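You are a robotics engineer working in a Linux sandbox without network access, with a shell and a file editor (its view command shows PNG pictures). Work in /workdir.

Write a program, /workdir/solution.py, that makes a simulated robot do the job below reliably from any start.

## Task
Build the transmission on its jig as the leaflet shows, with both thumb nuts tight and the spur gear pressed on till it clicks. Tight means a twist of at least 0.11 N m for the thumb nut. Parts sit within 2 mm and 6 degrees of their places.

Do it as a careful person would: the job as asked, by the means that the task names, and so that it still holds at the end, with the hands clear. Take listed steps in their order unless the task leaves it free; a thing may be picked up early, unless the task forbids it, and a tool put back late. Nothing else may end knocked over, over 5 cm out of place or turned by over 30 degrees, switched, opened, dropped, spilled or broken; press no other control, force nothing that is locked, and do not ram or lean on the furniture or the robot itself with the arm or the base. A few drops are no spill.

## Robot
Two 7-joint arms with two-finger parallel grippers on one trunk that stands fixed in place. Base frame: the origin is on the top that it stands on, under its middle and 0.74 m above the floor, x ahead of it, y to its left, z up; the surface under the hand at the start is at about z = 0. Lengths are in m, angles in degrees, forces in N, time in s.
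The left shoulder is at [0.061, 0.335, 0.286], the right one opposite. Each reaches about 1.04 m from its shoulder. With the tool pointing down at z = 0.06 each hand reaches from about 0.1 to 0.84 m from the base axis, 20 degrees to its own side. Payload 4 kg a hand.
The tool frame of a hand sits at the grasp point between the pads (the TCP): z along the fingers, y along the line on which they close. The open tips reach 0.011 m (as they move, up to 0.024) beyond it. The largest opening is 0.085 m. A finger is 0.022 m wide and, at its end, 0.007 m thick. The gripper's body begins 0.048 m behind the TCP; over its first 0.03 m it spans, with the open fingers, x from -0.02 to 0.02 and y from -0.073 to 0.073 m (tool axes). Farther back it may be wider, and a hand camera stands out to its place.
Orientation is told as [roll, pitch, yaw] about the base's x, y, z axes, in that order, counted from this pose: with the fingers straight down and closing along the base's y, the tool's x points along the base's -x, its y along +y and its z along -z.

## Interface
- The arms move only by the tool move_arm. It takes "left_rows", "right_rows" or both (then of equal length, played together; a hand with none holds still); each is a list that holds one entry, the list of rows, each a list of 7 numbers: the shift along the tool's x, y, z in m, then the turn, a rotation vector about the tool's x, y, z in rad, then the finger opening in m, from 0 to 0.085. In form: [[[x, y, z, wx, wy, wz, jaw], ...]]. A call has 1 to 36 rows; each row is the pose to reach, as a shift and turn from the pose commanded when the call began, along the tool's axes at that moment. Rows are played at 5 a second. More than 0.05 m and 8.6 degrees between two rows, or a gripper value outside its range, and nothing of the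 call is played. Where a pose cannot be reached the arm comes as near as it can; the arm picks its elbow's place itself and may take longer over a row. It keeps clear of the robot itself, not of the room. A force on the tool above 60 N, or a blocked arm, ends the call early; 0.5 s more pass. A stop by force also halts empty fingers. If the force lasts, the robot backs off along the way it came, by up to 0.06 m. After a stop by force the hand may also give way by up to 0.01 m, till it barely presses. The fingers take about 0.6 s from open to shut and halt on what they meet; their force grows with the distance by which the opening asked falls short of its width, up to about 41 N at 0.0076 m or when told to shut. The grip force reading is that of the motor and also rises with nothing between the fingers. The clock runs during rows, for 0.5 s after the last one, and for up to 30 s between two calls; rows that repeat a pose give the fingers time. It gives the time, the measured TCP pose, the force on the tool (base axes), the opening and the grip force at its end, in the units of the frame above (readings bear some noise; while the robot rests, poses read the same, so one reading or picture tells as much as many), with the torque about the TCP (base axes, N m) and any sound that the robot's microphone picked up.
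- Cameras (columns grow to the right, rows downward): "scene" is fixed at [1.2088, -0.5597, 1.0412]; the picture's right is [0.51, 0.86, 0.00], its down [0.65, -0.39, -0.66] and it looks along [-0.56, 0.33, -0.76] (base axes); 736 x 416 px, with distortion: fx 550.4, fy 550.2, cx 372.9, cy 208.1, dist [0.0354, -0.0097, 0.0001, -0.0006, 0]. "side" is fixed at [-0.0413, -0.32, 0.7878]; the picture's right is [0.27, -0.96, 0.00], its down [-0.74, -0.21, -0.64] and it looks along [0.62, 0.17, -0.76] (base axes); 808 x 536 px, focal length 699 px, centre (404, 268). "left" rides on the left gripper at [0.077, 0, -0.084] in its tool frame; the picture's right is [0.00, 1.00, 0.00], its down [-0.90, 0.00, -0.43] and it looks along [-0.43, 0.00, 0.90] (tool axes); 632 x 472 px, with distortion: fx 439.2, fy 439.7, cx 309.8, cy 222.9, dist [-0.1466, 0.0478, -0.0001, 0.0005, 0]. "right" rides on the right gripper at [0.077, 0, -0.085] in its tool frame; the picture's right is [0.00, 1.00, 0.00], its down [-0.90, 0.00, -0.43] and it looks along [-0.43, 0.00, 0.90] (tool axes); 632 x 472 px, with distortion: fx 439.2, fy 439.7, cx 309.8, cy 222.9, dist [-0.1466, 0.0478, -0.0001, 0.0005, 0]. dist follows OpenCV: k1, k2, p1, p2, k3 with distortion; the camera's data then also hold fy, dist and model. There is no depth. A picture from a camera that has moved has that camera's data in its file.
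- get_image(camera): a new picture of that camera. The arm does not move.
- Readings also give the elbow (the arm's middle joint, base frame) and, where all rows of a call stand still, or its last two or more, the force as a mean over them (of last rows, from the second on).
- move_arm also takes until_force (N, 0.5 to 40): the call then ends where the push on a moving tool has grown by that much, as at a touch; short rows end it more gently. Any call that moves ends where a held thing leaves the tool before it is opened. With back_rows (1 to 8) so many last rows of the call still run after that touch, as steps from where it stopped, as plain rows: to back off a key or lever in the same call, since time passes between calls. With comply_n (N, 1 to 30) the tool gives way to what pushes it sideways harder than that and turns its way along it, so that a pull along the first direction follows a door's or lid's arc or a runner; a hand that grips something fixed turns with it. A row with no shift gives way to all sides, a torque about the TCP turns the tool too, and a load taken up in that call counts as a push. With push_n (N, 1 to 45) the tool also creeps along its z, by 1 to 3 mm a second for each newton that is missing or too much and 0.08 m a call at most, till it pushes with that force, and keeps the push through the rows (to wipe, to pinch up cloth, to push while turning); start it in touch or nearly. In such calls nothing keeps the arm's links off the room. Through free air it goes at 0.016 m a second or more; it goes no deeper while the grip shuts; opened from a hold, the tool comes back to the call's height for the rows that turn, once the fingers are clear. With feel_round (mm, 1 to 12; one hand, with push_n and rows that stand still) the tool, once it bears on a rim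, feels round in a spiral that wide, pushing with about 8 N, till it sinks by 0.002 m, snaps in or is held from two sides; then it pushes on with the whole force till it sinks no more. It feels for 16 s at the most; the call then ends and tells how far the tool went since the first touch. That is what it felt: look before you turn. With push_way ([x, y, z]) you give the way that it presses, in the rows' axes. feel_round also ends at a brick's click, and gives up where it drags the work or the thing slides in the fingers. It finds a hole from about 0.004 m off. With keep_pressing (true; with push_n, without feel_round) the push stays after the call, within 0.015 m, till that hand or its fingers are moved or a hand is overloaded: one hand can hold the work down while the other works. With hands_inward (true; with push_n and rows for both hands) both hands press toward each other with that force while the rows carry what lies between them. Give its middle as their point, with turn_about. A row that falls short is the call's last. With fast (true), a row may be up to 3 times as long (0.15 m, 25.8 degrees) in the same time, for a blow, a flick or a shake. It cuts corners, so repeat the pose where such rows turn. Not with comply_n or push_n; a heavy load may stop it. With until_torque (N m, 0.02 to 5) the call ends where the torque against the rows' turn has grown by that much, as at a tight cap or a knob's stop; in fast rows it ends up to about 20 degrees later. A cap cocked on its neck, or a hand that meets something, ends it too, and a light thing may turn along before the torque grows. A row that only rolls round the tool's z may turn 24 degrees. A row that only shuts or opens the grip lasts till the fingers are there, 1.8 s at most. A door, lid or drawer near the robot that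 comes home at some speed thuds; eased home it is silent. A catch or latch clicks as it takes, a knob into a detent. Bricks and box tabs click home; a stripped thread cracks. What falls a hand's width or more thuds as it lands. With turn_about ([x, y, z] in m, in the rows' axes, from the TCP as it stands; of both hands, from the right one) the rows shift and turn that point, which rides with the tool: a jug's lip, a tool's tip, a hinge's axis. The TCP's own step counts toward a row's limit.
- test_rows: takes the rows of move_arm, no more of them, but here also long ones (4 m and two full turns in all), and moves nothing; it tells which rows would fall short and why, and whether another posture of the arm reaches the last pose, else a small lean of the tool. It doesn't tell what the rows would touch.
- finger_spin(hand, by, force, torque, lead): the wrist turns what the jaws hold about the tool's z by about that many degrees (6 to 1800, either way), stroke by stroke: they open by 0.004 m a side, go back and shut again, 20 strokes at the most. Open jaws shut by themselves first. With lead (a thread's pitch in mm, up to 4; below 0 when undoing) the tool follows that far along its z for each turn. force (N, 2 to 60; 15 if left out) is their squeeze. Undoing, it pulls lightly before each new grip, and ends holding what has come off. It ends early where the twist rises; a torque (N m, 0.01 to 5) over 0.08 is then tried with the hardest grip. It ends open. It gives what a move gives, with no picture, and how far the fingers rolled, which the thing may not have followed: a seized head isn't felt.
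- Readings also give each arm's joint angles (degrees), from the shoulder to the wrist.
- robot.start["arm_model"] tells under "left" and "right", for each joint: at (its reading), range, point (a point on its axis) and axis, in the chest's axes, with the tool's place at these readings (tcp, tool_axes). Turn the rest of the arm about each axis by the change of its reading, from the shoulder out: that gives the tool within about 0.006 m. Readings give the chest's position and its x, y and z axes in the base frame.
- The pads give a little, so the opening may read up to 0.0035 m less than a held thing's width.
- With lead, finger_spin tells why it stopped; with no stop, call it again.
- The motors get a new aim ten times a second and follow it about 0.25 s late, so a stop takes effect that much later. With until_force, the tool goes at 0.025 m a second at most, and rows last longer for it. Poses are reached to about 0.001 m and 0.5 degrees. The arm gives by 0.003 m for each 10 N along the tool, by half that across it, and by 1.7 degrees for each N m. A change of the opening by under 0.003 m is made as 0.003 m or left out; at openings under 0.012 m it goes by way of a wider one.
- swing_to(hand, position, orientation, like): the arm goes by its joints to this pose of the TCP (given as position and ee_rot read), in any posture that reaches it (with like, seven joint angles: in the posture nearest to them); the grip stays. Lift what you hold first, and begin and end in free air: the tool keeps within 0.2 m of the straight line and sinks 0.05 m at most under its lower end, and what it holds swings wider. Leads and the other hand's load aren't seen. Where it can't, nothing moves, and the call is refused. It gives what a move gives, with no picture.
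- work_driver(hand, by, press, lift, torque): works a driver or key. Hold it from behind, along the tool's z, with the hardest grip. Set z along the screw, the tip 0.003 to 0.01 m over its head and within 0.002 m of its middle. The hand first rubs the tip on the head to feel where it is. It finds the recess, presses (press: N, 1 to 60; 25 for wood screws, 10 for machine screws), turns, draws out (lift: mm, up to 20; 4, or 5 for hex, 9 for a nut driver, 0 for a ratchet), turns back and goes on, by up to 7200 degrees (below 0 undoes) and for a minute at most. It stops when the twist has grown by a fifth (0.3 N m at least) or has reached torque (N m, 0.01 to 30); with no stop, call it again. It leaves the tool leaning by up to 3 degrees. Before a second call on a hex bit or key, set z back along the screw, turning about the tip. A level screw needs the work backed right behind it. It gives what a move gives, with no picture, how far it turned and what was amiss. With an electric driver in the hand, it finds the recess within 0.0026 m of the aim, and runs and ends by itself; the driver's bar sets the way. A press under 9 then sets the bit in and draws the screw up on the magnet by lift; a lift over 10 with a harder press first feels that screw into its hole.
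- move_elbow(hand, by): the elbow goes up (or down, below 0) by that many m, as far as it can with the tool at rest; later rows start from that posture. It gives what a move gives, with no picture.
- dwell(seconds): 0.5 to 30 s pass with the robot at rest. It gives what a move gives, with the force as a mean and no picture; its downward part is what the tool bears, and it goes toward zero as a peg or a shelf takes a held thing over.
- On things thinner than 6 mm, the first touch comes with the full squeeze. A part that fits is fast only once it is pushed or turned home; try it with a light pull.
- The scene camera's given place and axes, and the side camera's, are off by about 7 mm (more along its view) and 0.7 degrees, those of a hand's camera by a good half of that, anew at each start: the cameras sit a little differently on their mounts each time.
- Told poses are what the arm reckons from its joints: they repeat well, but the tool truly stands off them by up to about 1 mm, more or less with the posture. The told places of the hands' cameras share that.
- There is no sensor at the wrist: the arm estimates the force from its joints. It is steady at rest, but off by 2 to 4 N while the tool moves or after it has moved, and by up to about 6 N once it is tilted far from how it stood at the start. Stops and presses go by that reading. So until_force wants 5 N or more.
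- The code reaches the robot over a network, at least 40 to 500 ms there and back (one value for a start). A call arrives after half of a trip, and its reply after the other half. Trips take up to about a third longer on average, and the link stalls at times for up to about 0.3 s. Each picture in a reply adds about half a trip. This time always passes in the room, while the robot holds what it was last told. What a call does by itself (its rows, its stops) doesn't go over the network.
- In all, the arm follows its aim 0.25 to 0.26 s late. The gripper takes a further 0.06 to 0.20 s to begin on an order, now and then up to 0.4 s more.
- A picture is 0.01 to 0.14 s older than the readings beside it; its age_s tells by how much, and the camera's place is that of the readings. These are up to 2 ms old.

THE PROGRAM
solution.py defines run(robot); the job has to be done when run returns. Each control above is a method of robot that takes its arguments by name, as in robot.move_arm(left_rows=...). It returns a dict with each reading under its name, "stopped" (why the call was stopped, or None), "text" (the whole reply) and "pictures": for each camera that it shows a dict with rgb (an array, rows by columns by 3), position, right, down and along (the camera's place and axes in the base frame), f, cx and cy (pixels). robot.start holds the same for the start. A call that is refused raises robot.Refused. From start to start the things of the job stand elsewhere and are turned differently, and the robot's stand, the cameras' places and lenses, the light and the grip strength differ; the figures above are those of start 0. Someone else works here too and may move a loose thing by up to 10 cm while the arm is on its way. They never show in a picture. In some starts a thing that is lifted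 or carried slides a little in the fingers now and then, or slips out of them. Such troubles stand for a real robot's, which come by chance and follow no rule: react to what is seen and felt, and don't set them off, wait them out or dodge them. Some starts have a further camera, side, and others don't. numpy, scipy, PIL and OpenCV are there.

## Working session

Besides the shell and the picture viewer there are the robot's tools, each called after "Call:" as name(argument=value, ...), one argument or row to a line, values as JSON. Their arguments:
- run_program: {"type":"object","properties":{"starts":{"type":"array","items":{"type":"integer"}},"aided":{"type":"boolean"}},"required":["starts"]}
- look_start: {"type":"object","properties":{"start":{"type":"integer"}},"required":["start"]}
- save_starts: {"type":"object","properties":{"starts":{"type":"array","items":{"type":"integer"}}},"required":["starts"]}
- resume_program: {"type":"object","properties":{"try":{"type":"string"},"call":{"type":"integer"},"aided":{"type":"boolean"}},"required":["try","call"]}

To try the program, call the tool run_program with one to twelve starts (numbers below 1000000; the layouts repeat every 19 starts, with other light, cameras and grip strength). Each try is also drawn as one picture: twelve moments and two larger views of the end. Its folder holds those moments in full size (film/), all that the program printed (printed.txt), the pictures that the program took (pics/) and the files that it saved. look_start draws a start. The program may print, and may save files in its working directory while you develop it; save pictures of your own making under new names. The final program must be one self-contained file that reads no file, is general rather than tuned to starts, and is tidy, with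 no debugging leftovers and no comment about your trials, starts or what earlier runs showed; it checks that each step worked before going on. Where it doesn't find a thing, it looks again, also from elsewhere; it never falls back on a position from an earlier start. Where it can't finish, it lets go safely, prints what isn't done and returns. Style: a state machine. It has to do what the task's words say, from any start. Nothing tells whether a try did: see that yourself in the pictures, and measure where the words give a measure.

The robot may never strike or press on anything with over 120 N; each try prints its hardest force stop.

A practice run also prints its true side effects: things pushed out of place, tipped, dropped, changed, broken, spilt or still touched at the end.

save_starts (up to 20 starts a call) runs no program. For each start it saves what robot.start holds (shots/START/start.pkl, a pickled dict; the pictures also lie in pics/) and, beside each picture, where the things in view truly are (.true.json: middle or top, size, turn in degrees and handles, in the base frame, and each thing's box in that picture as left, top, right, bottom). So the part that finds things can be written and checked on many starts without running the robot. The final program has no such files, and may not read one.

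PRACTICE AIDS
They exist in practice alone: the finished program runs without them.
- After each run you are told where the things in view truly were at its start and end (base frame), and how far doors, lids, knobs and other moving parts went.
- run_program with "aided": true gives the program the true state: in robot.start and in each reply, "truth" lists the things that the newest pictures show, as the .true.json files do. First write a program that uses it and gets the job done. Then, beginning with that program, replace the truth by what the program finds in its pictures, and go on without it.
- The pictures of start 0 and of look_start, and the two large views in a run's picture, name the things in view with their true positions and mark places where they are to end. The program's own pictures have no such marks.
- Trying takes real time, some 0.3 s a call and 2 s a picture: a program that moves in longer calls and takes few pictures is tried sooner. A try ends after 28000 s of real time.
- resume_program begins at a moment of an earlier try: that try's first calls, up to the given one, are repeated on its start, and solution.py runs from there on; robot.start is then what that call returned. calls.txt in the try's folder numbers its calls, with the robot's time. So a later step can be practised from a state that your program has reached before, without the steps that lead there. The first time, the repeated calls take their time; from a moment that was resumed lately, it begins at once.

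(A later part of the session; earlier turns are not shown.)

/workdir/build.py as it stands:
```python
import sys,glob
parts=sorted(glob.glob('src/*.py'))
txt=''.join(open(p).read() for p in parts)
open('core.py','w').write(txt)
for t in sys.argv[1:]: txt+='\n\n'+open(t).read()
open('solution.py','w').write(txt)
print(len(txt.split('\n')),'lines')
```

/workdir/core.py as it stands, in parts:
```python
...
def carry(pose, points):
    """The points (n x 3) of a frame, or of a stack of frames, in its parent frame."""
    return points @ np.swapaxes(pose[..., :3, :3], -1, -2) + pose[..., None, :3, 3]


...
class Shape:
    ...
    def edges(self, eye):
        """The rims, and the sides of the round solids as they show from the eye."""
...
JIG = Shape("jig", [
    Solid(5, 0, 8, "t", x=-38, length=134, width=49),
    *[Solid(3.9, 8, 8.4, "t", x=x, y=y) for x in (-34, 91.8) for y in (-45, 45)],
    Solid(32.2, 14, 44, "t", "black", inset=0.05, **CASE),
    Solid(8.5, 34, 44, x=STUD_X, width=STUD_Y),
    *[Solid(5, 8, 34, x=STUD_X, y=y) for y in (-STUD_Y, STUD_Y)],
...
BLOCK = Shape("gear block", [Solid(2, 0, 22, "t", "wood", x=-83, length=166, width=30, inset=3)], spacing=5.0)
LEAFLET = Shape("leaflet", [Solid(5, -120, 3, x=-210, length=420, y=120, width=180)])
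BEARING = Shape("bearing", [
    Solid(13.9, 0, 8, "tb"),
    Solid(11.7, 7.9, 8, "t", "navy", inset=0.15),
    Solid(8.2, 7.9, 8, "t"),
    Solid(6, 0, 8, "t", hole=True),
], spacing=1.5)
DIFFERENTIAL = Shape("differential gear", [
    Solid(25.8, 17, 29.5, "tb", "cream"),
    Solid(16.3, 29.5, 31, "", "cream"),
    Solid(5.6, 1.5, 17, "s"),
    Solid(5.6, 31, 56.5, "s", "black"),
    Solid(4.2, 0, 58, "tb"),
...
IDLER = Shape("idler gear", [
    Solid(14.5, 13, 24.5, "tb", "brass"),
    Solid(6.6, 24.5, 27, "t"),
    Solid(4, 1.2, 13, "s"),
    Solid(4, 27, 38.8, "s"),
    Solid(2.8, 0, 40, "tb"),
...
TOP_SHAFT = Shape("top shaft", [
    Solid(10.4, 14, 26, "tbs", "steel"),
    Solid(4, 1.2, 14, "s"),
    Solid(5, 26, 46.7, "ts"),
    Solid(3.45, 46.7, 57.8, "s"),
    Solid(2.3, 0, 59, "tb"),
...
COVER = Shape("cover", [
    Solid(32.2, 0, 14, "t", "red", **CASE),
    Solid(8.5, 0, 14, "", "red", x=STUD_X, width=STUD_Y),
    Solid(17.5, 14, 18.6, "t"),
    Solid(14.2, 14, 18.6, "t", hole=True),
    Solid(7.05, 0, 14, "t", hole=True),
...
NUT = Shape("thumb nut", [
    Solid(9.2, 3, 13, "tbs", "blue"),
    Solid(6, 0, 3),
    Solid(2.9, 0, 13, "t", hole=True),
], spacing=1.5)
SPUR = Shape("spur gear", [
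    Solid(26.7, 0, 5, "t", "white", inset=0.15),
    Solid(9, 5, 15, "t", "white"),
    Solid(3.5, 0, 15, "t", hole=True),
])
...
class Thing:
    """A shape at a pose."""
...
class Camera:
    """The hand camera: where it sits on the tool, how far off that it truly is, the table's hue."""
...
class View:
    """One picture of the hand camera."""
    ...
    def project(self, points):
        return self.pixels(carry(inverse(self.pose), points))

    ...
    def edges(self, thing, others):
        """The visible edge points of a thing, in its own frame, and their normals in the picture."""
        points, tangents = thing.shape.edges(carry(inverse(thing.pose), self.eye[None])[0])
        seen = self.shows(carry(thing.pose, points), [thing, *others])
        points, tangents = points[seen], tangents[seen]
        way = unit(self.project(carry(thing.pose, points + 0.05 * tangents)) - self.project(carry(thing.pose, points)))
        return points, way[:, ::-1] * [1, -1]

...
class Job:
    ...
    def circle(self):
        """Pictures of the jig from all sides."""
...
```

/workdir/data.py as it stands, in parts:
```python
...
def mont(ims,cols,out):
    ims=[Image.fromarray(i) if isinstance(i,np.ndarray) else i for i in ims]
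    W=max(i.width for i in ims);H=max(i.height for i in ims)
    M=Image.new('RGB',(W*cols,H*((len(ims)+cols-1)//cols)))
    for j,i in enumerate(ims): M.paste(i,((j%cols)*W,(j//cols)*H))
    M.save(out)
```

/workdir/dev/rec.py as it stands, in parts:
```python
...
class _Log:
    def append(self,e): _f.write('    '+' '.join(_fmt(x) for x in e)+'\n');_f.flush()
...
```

Call:
run_program(
  starts=[7,9,0],
  aided=true,
)

```text
start 7: the program ran to its end; ended at 983 s after 541 calls; force stops 0; side effects: none; picture: runs/014_start7/film.png
truly, at the start (base frame, m): differential gear middle [0.307, -0.197, 0.029], turned 105.0 degrees; idler gear middle [0.379, -0.138, 0.02], turned -45.0 degrees; top shaft middle [0.303, -0.108, 0.03], turned 2.0 degrees; large ball bearing middle [0.628, -0.18, 0.004], turned -125.0 degrees; large ball bearing middle [0.685, -0.054, 0.004], turned -60.0 degrees; gear cover middle [0.762, -0.224, 0.01], turned -10.0 degrees; thumb nut middle [0.467, 0.017, 0.007], turned -97.0 degrees; thumb nut middle [0.4, -0.111, 0.007], turned -163.0 degrees; spur gear middle [0.501, -0.208, 0.008], turned 23.0 degrees; gear block middle [0.35, -0.025, 0.011], turned 0.0 degrees; leaflet middle [0.59, 0.192, 0.133], turned -2.0 degrees
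truly, at the end (base frame, m): differential gear middle [0.515, -0.07, 0.05], turned 102.0 degrees; idler gear middle [0.555, -0.07, 0.046], turned -44.0 degrees; top shaft middle [0.58, -0.07, 0.056], turned -5.0 degrees; large ball bearing middle [0.514, -0.07, 0.033], turned -17.0 degrees; large ball bearing middle [0.515, -0.07, 0.062], turned -60.0 degrees; gear cover middle [0.54, -0.07, 0.054], turned 0.0 degrees; thumb nut middle [0.544, -0.108, 0.065], turned -110.0 degrees; thumb nut middle [0.544, -0.032, 0.065], turned 179.0 degrees; spur gear middle [0.58, -0.07, 0.08], turned 19.0 degrees; leaflet middle [0.59, 0.192, 0.133], turned -2.0 degrees; gear block middle [0.35, -0.025, 0.011], turned 0.0 degrees
lower bearing: no way to the seat
lower bearing: no way to the seat
differential gear: the part does not go into its seat
idler gear: the part does not go into its seat
top shaft: the part does not go into its seat
first thumb nut: the part does not go into its seat
The transmission is built.

start 9: the program ran to its end; ended at 358 s after 237 calls; force stops 0; side effects: tr bearing1 is still touched; picture: runs/014_start9/film.png
truly, at the start (base frame, m): differential gear middle [0.4, -0.271, 0.029], turned 0.0 degrees; idler gear middle [0.263, -0.157, 0.02], turned -99.0 degrees; top shaft middle [0.516, -0.168, 0.03], turned 109.0 degrees; large ball bearing middle [0.578, -0.189, 0.004], turned -34.0 degrees; large ball bearing middle [0.293, 0.091, 0.004], turned -16.0 degrees; gear cover middle [0.695, -0.178, 0.01], turned 152.0 degrees; thumb nut middle [0.589, 0.0, 0.007], turned 156.0 degrees; thumb nut middle [0.485, -0.151, 0.007], turned 32.0 degrees; spur gear middle [0.869, -0.047, 0.008], turned -180.0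 degrees; leaflet middle [0.646, 0.183, 0.133], turned 3.0 degrees; gear block middle [0.35, -0.025, 0.011], turned 0.0 degrees
truly, at the end (base frame, m): differential gear middle [0.4, -0.271, 0.029], turned 0.0 degrees; idler gear middle [0.263, -0.157, 0.02], turned -99.0 degrees; top shaft middle [0.516, -0.168, 0.03], turned 109.0 degrees; large ball bearing middle [0.522, -0.192, 0.004], turned -10.0 degrees; large ball bearing middle [0.398, -0.124, 0.177], turned 53.0 degrees; gear cover middle [0.695, -0.178, 0.01], turned 152.0 degrees; thumb nut middle [0.589, 0.0, 0.007], turned 156.0 degrees; thumb nut middle [0.485, -0.151, 0.007], turned 32.0 degrees; spur gear middle [0.869, -0.047, 0.008], turned -180.0 degrees; gear block middle [0.35, -0.025, 0.011], turned 0.0 degrees; leaflet middle [0.646, 0.183, 0.133], turned 3.0 degrees
lower bearing: stopped on the way: stopped in row 5 (right hand): the held thing left the tool; the commanded pose is now the measured one
lower bearing: not in the fingers, which read 0.0 mm
lower bearing: no way to the seat
lower bearing: no way to the seat
lower bearing: the part does not go into its seat
lower bearing: no way to the seat
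lower bearing: no way to the seat
lower bearing: no way to the seat
lower bearing: no way to the seat
lower bearing: no way to the seat
lower bearing: no way to the seat
Not done: lower bearing, differential gear, idler gear, top shaft, cover, first thumb nut, second thumb nut, upper bearing, spur gear

start 0: the program ran to its end; ended at 1232 s after 625 calls; force stops 0; side effects: none; picture: runs/014_start0/film.png
truly, at the start (base frame, m): differential gear middle [0.257, -0.115, 0.025], turned 147.0 degrees; idler gear middle [0.556, -0.009, 0.02], turned 81.0 degrees; top shaft middle [0.456, -0.184, 0.03], turned 122.0 degrees; large ball bearing middle [0.394, -0.229, 0.004], turned -127.0 degrees; large ball bearing middle [0.502, 0.031, 0.004], turned -173.0 degrees; gear cover middle [0.683, -0.243, 0.01], turned -118.0 degrees; thumb nut middle [0.536, -0.234, 0.007], turned -145.0 degrees; thumb nut middle [0.569, 0.051, 0.007], turned -69.0 degrees; spur gear middle [0.755, -0.041, 0.008], turned -138.0 degrees; leaflet middle [0.561, 0.236, 0.133], turned -6.0 degrees; gear block middle [0.341, -0.025, 0.011], turned 25.0 degrees
truly, at the end (base frame, m): differential gear middle [0.514, -0.07, 0.05], turned 100.0 degrees; idler gear middle [0.555, -0.07, 0.046], turned 173.0 degrees; top shaft middle [0.58, -0.07, 0.056], turned 128.0 degrees; large ball bearing middle [0.514, -0.07, 0.033], turned -16.0 degrees; large ball bearing middle [0.514, -0.071, 0.062], turned -172.0 degrees; gear cover middle [0.54, -0.071, 0.054], turned 0.0 degrees; thumb nut middle [0.544, -0.108, 0.065], turned -159.0 degrees; thumb nut middle [0.544, -0.032, 0.065], turned -94.0 degrees; spur gear middle [0.58, -0.07, 0.08], turned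 -159.0 degrees; gear block middle [0.341, -0.025, 0.011], turned 25.0 degrees; leaflet middle [0.561, 0.236, 0.133], turned -6.0 degrees
idler gear: the part is not where it was
idler gear: the part does not go into its seat
idler gear: the part does not go into its seat
top shaft: the part does not go into its seat
cover: the part does not go into its seat
The transmission is built.
```

```bash
cd /workdir && cp -r src /tmp/src_v1
grep -v "stock\|view" runs/014_start7/trace.txt | cut -c1-200 | awk '/ down /{n++; last=$0; next} {if(n){print "    ("n" downs)" last; n=0} print}' | head -190
```

```text
[0 t0 c0] lower bearing: prepare q[122. -29.  76.  97.  28.  91. 132.]
[2 t9 c0] lower bearing: survey q[-11.  16. -39.  97.  11.  71. 149.]
    calibrated [  2.14  -1.45   0.39  -0.09   0.03  -0.25 514.2  -71.63  -0.05] 5 0.59
[29 t35 c32] lower bearing: choose q[  50.   46.   38.   68.  -18.   78. -116.]
    grasp [ 628.52 -181.94   27.1    -0.01   -0.01   75.  ] 43.50 True 0.47
[31 t64 c32] lower bearing: inspect q[  31.   52.   33.   73.  -29.   63. -100.]
    seen [ 0.15  0.81 -0.01] 0.01 0.97
[32 t64 c32] lower bearing: pick q[  31.   52.   33.   73.  -29.   63. -100.]
    hold [-0.94 -0.95 27.47] [-0.03 -0.31  0.  ] 1.82 0.99
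[37 t72 c32] lower bearing: bring q[  31.   51.   33.   72.  -28.   64. -100.]
    TROUBLE Trouble no way to the seat
[37 t72 c32] lower bearing: recover q[  31.   51.   33.   72.  -28.   64. -100.]
    ! 39 move_elbow right hand out of reach, approached as far as the arm can: row 1
[39 t75 c32] lower bearing: set_down q[  21.   45.   14.   68.  -11.   68. -112.]
    stood [-0.59 -0.29 -0.08]
[45 t82 c32] lower bearing: choose q[  16.   49.   14.   74.  -12.   59. -105.]
    grasp [ 638.02 -243.89   27.      0.     -0.     74.9 ] 43.50 True 0.00
[47 t84 c32] lower bearing: inspect q[  16.   49.   14.   73.  -12.   59. -105.]
    seen [-1.29 -0.45 -0.01] 0.00 0.97
[48 t84 c32] lower bearing: pick q[  16.   49.   14.   73.  -12.   59. -105.]
    hold [-1.14 -0.99 26.93] [-0.21 -0.61 -0.  ] 0.86 1.00
[53 t92 c32] lower bearing: bring q[  16.   48.   15.   73.  -12.   60. -105.]
    TROUBLE Trouble no way to the seat
[53 t92 c33] lower bearing: recover q[  16.   48.   15.   73.  -12.   60. -105.]
    ! 55 move_elbow right hand out of reach, approached as far as the arm can: row 1
[55 t94 c33] lower bearing: set_down q[  16.   45.   16.   70.  -12.   67. -106.]
    stood [ 0.95  1.34 -0.23]
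[61 t102 c33] lower bearing: choose q[  17.   49.   16.   74.  -13.   59. -105.]
    grasp [ 638.02 -243.89   27.      0.     -0.     74.8 ] 43.50 True 0.04
[63 t103 c33] lower bearing: inspect q[  16.   49.   15.   73.  -14.   59. -104.]
    seen [-0.17  0.5  -0.01] 0.00 0.98
[64 t103 c33] lower bearing: pick q[  16.   49.   15.   73.  -14.   59. -104.]
    hold [-0.17 -0.97 26.95] [-0.09 -0.41  0.  ] 1.25 1.00
[69 t111 c33] lower bearing: bring q[  16.   48.   16.   73.  -14.   60. -104.]
[72 t117 c33] lower bearing: offer q[ 25.  44.  -7.  89.   6.  48. -34.]
    hold [-0.24 -0.88 26.98] [ 0.09 -0.54  0.  ] 0.20 0.94
    jig [-0.61  0.89 -0.02] -0.00 0.91
    (4 downs)    down 33.35 [-0.2  -0.35] [-1.2  0.1  9.1]
    height 31.96 [1.3 1.6 0.9]
[80 t126 c33] lower bearing: press q[ 24.  40.  -8.  88.   6.  52. -34.]
    pressed 25 29.77 [ 0.2 -0.1  0.6] 
[84 t133 c33] lower bearing: check q[ 25.  41.  -8.  87.   6.  53. -34.]
    jig [ 0.16 -0.43 -0.09] -0.00 0.95
    check [ 0.26  0.37 -0.21] 0.22 0.98 ([0.96] [0.8])
[87 t134 c33] differential gear: choose q[ 25.  39.  -8.  86.   6.  56. -34.]
    grasp [ 307.21 -198.28   60.25    0.01    0.02  180.  ] 27.10 True 0.00
[89 t137 c33] differential gear: inspect q[ 19.  15. -10. 132.   4.  33. -32.]
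    seen [ 0.36  0.26 -0.  ] 0.03 0.66
[90 t137 c33] differential gear: pick q[ 19.  15. -10. 132.   4.  33. -32.]
    hold [ 0.98  0.2  59.13] [-0.12  0.48  0.  ] 0.46 0.74
[95 t144 c34] differential gear: bring q[ 19.  14. -10. 131.   3.  35. -31.]
[98 t148 c34] differential gear: offer q[ 24.  40.  -7.  87.   5.  52. -33.]
    hold [ 1.9  -0.16 59.21] [ 0.8   1.64 -0.  ] 1.02 0.74
    jig [-0.    0.16  0.08] 0.04 0.89
    (3 downs)    down 36.90 [ 0.22 -0.07] [-1.1 -0.1  4.4]
    height 36.90 [-0.4  0.1  0.8]
[104 t154 c34] differential gear: offer q[ 25.  42.  -7.  84.   4.  56. -33.]
    hold [ 3.78 -1.02 59.07] [ 1.05  2.89 -0.  ] 2.09 0.74
    jig [ 0.   -0.17  0.04] 0.02 0.90
    (3 downs)    down 37.01 [-0.57  0.03] [ 1.  -1.4  2.3]
    height 36.91 [ 0.3 -0.3  0. ]
[110 t159 c34] differential gear: offer q[ 24.  44.  -8.  80.   4.  61. -32.]
    hold [ 4.21 -1.42 58.92] [ 0.4   0.63 -0.  ] 0.61 0.76
    jig [-0.04  0.07 -0.04] 0.04 0.90
    (3 downs)    down 36.87 [-0.02 -0.8 ] [0.3 1.7 2.7]
    height 36.88 [0.  0.6 0.8]
[116 t165 c34] differential gear: offer q[ 25.  44.  -7.  79.   4.  62. -32.]
    hold [ 4.21 -1.61 58.82] [ 0.27 -0.04 -0.  ] 0.25 0.77
    jig [ 0.08 -0.04 -0.  ] 0.05 0.90
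    (3 downs)    down 37.08 [-0.05  0.07] [0.2 0.6 3.6]
    height 36.98 [1.1 1.1 0.5]
    TROUBLE Trouble the part does not go into its seat
[122 t170 c34] differential gear: recover q[ 25.  44.  -7.  79.   4.  62. -32.]
    ! 124 move_elbow right hand out of reach, approached as far as the arm can: row 1
[124 t173 c34] differential gear: set_down q[ 25.  41.  -7.  76.   3.  68. -32.]
    stood [ 0.25 -0.15  0.43]
[130 t182 c34] differential gear: choose q[  8.  49.  -3.  67.   3.  70. -11.]
    grasp [ 614.   -244.     60.29    0.     -0.   -179.91] 27.10 True 0.24
[132 t184 c34] differential gear: inspect q[  7.  44.  -4.  77.   3.  59. -11.]
    seen [ 0.02 -0.6  -0.02] 0.01 0.38
    refound [-5.29 -2.2  -0.03] 0.77
[133 t184 c34] differential gear: pick q[  7.  44.  -4.  77.   3.  59. -11.]
    hold [ 0.56  0.03 60.42] [-1.05 -1.08 -0.  ] 1.68 0.76
[138 t191 c34] differential gear: bring q[  7.  42.  -4.  78.   3.  60. -11.]
[141 t196 c34] differential gear: offer q[ 26.  39.  -6.  89.   5.  51. -34.]
    hold [ 1.82  0.64 60.47] [-0.52  1.32 -0.  ] 1.41 0.80
    jig [-0.07 -0.02 -0.01] 0.06 0.91
    (21 downs)    down 20.00 [-1.6  -0.87] [ 5.3  4.8 34.8]
    height 20.00 [ 5.3  4.8 34.8]
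[165 t219 c35] differential gear: check q[ 25.  39.  -6.  91.   4.  50. -32.]
    jig [ 0.46 -0.03  0.04] 0.02 0.92
    check [-0.71  0.13 -0.45] 0.13 0.81 ([0.8] [0.85])
[168 t220 c35] idler gear: choose q[ 26.  37.  -6.  84.   4.  59. -33.]
    grasp [ 379.17 -138.88   53.29    0.01    0.01 -180.  ] 24.00 True 0.00
[170 t222 c35] idler gear: inspect q[ 26.  25.  -6. 117.   5.  39. -35.]
    seen [-0.27  0.37 -0.04] 0.01 0.83
[171 t222 c35] idler gear: pick q[ 26.  25.  -6. 117.   5.  39. -35.]
    hold [ 0.76 -1.32 53.09] [0.3  0.38 0.  ] 0.63 0.74
[176 t229 c35] idler gear: bring q[ 26.  24.  -6. 116.   4.  41. -35.]
[179 t235 c35] idler gear: offer q[ 25.  46.  -4.  78.   4.  57. -30.]
    hold [ 0.13 -1.99 53.14] [ 0.38 -1.45  0.  ] 0.93 0.72
    jig [-0.34  0.13 -0.01] -0.04 0.93
    (3 downs)    down 33.55 [-0.72 -0.07] [-0.5 -0.2  3.9]
    height 33.55 [0.1 0.2 0.6]
[185 t243 c35] idler gear: offer q[ 26.  45.  -4.  80.   4.  56. -31.]
    hold [ 0.11 -2.04 53.15] [ 0.05 -0.02 -0.  ] 0.06 0.73
    jig [-0.23  0.35 -0.04] -0.05 0.94
    (3 downs)    down 33.69 [-0.43 -0.08] [-1.8  0.1  3.7]
    height 33.69 [-1.   0.3  1.2]
[191 t249 c35] idler gear: offer q[ 26.  44.  -3.  80.   4.  55. -31.]
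    hold [ 0.06 -2.54 53.11] [ 0.76 -0.22  0.  ] 0.50 0.73
    jig [ 0.2  -0.39  0.05] -0.05 0.94
    (3 downs)    down 33.65 [-0.16 -0.32] [-0.9 -0.6  3.7]
    height 33.65 [-0.1 -0.3  0.6]
[197 t255 c35] idler gear: offer q[ 27.  45.  -3.  80.   5.  56. -32.]
    hold [-0.06 -2.7  53.11] [ 0.22 -0.26 -0.  ] 0.21 0.75
    jig [-0.32 -0.11  0.08] -0.04 0.95
    (3 downs)    down 33.47 [ 0.08 -0.4 ] [-1.4  0.5  2.6]
    height 33.47 [-0.4  0.9  0.4]
    TROUBLE Trouble the part does not go into its seat
[203 t260 c35] idler gear: recover q[ 27.  44.  -2.  80.   5.  55. -32.]
    ! 205 move_elbow right hand out of reach, approached as far as the arm can: row 1
[205 t262 c35] idler gear: set_down q[ 27.  41.  -3.  77.   5.  62. -32.]
    stood [ 0.03 -0.05 -0.46]
[211 t271 c36] idler gear: choose q[  9.  43.  -2.  80.   5.  56. -13.]
    grasp [ 614.   -244.     53.55    0.     -0.    179.97] 24.00 True 0.10
[213 t273 c36] idler gear: inspect q[  7.  44.  -4.  77.   3.  59. -11.]
    seen [-0.25 -0.79  0.01] 0.01 0.33
    refound [-1.35 -3.03 -0.01] 0.74
[214 t273 c36] idler gear: pick q[  7.  44.  -4.  77.   3.  59. -11.]
    hold [ 2.31  0.12 53.68] [-1.11  0.95 -0.  ] 1.40 0.77
[219 t280 c36] idler gear: bring q[  6.  43.  -4.  77.   3.  60. -10.]
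[222 t286 c36] idler gear: offer q[ 24.  45.  -6.  79.   3.  57. -30.]
    hold [ 2.59  0.27 53.67] [-0.55  0.39  0.  ] 0.32 0.66
    jig [ 0.23  0.23 -0.02] -0.02 0.93
    (14 downs)    down 24.88 [-1.06 -0.92] [ 0.8  2.9 25.8]
    height 24.88 [ 0.8  2.9 25.8]
[239 t303 c36] idler gear: check q[ 23.  44.  -6.  80.   3.  57. -29.]
    jig [ 0.49 -0.24 -0.06] -0.08 0.95
    check [-0.08  0.07 -0.74] 2.27 0.83 ([0.68] [0.95])
[242 t304 c36] top shaft: choose q[ 24.  42.  -5.  76.   4.  62. -30.]
    grasp [ 304.39 -109.6    55.09   -0.03   -0.06  180.  ] 25.90 True 0.01
[244 t307 c37] top shaft: inspect q[ 37.  20.  -6. 124.   4.  36. -46.]
    seen [-1.6   1.14  0.01] 0.09 0.82
[245 t307 c37] top shaft: pick q[ 37.  20.  -6. 124.   4.  36. -46.]
    hold [-0.68 -0.08 55.66] [-0.58 -1.81 -0.  ] 1.36 0.76
[250 t315 c37] top shaft: bring q[ 37.  19.  -6. 123.   4.  38. -46.]
[253 t320 c37] top shaft: offer q[ 26.  46.  -1.  76.   1.  56. -27.]
    hold [-1.53  0.2  55.69] [-0.46 -0.79 -0.  ] 0.90 0.84
    jig [-0.35  0.08  0.21] -0.09 0.95
    (3 downs)    down 32.60 [ 0.68 -0.23] [-0.5  0.7  0.7]
    height 32.00 [-0.3  0.7  0.4]
[259 t326 c37] top shaft: offer q[ 26.  45.  -1.  78.   2.  54. -28.]
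    hold [-2.01  0.63 55.71] [-0.55 -0.75 -0.  ] 0.65 0.82
    jig [0.03 0.14 0.03] -0.11 0.93
    (3 downs)    down 33.64 [0.   0.23] [-0.4  0.   3.7]
    height 33.14 [-0.4  0.4  0.8]
[265 t331 c37] top shaft: offer q[ 26.  45.  -2.  78.   1.  53. -27.]
    hold [-2.12  0.63 55.74] [-0.08 -0.12 -0.  ] 0.11 0.81
    jig [-0.   -0.08  0.02] -0.10 0.95
    (3 downs)    down 33.58 [-0.39  0.06] [-1.3  0.5  2.6]
    height 33.58 [-0.8  0.5  0.8]
[271 t337 c37] top shaft: offer q[ 26.  45.  -1.  79.   1.  53. -27.]
    hold [-2.21  0.72 55.78] [-0.13 -0.08 -0.  ] 0.13 0.84
    jig [-0.01  0.07  0.1 ] -0.12 0.95
    (4 downs)    down 33.36 [-0.59 -0.19] [-1.8  1.   8.2]
    height 33.36 [-0.2  0.9  0.9]
    TROUBLE Trouble the part does not go into its seat
[278 t344 c37] top shaft: recover q[ 26.  45.  -1.  79.   1.  53. -27.]
    ! 280 move_elbow right hand out of reach, approached as far as the arm can: row 1
[280 t346 c37] top shaft: set_down q[ 26.  41.  -1.  76.   1.  59. -27.]
    stood [ 0.49  0.63 -0.1 ]
[286 t356 c37] top shaft: choose q[ 6. 41. -3. 84.  0. 51. -8.]
    grasp [ 614.   -244.     55.28    0.     -0.    179.92] 25.90 True 0.16
[288 t357 c37] top shaft: inspect q[  8.  44.  -2.  78.   1.  58. -10.]
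    seen [1.29 0.85 0.01] 0.01 0.63
[289 t357 c38] top shaft: pick q[  8.  44.  -2.  78.   1.  58. -10.]
    hold [ 0.07  0.79 54.82] [-1.18 -1.54 -0.  ] 1.79 0.71
[294 t364 c38] top shaft: bring q[  8.  44.  -2.  76.   1.  60. -10.]
[297 t368 c38] top shaft: offer q[ 25.  46.  -1.  76.   0.  56. -27.]
    hold [ 1.14  1.67 54.87] [-1.24  1.15 -0.  ] 1.39 0.71
    jig [0.   0.15 0.  ] -0.15 0.94
    (16 downs)    down 25.27 [-0.71  0.11] [-4.6 -9.9 24.8]
    height 25.27 [-4.6 -9.9 24.8]
[316 t386 c38] top shaft: check q[ 25.  46.  -2.  75.  -1.  58. -26.]
    jig [ 0.39 -0.5  -0.12] -0.15 0.94
    check [-0.17  0.13  0.13] 0.78 0.83 ([0.46] [0.7])
[319 t387 c38] cover: choose q[ 26.  44.  -1.  70.   0.  66. -27.]
    grasp [ 737.03 -222.22   20.13   -0.03   -0.1   170.41] 80.90 True 0.38
[321 t389 c38] cover: inspect q[  9.  65.   2.  39.  -2.  76. -18.]
```

```bash
cd /workdir && cat > rv.py <<'E'
from core import *
import core,pickle,glob,data
np.set_printoptions(suppress=True,precision=2,linewidth=170)
SH={s.name:s for s in (JIG,BLOCK,LEAFLET,BEARING,DIFFERENTIAL,IDLER,TOP_SHAFT,COVER,NUT,SPUR)}
def load(run,n):
    d=pickle.load(open(f'runs/{run}/v{n:03d}.pkl','rb'))
    cam=Camera.__new__(Camera);cam.on_tool=d['on_tool'];cam.error=d['error'];cam.table_hue=d['hue']
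    v=View(cam,d['pic'],d['gap']);v.d=d
    v.things=[Thing(SH[n],p) for n,p in d['things']];v.fitted=[Thing(SH[n],p) for n,p in d['fitted']]
    v.held=Thing(SH[d['part'][0]],v.tool@d['in_hand']) if d['in_hand'] is not None else None
    return v
def index(run):
    out=[]
    for f in sorted(glob.glob(f'runs/{run}/v*.pkl')):
        d=pickle.load(open(f,'rb'));out.append((int(f[-7:-4]),d['step'],d['state']))
    return out
def draw(v,things,s=1,gamma=.7,box=None,dots=True):
    im=cv2.resize((255*(v.rgb/255)**gamma).astype(np.uint8),None,fx=s,fy=s,interpolation=cv2.INTER_CUBIC)
    for t in things if dots else []:
        if t.shape is LEAFLET: continue
        P,n=v.edges(t,[o for o in things if o is not t])
        for p in (v.project(carry(t.pose,P)) if len(P) else []): cv2.circle(im,tuple(np.round((p+.5)*s-.5).astype(int)),1 if s>1 else 0,(0,255,0) if t is not things[0] else (255,0,255),-1)
    if box: im=im[int(box[1]*s):int(box[3]*s),int(box[0]*s):int(box[2]*s)]
    return im
E
python3 - <<'E'
from rv import *
r='014_start7';I=index(r);print([(n,a[:4],b[:4]) for n,a,b in I if n>8][:45])
ims=[]
for n in [i for i,a,b in I if a.startswith('diff') and b in('pick','offer')][:5:2]+[i for i,a,b in I if a.startswith('idler') and b in('offer',)][:1]+[i for i,a,b in I if a.startswith('top') and b in('pick','offer')][:2]:
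    v=load(r,n);ims.append(draw(v,[v.held]+v.things,2,box=(180,130,440,440)))
data.mont(ims,3,'v/a.png')
E
```

```text
[(9, 'lowe', 'insp'), (10, 'lowe', 'pick'), (11, 'lowe', 'insp'), (12, 'lowe', 'pick'), (13, 'lowe', 'insp'), (14, 'lowe', 'pick'), (15, 'lowe', 'offe'), (16, 'lowe', 'chec'), (17, 'diff', 'insp'), (18, 'diff', 'pick'), (19, 'diff', 'offe'), (20, 'diff', 'offe'), (21, 'diff', 'offe'), (22, 'diff', 'offe'), (23, 'diff', 'insp'), (24, 'diff', 'pick'), (25, 'diff', 'offe'), (26, 'diff', 'chec'), (27, 'idle', 'insp'), (28, 'idle', 'pick'), (29, 'idle', 'offe'), (30, 'idle', 'offe'), (31, 'idle', 'offe'), (32, 'idle', 'offe'), (33, 'idle', 'insp'), (34, 'idle', 'pick'), (35, 'idle', 'offe'), (36, 'idle', 'chec'), (37, 'top ', 'insp'), (38, 'top ', 'pick'), (39, 'top ', 'offe'), (40, 'top ', 'offe'), (41, 'top ', 'offe'), (42, 'top ', 'offe'), (43, 'top ', 'insp'), (44, 'top ', 'pick'), (45, 'top ', 'offe'), (46, 'top ', 'chec'), (47, 'cove', 'insp'), (48, 'cove', 'pick'), (49, 'cove', 'offe'), (50, 'cove', 'offe'), (51, 'cove', 'chec'), (52, 'firs', 'insp'), (53, 'firs', 'pick')]
```

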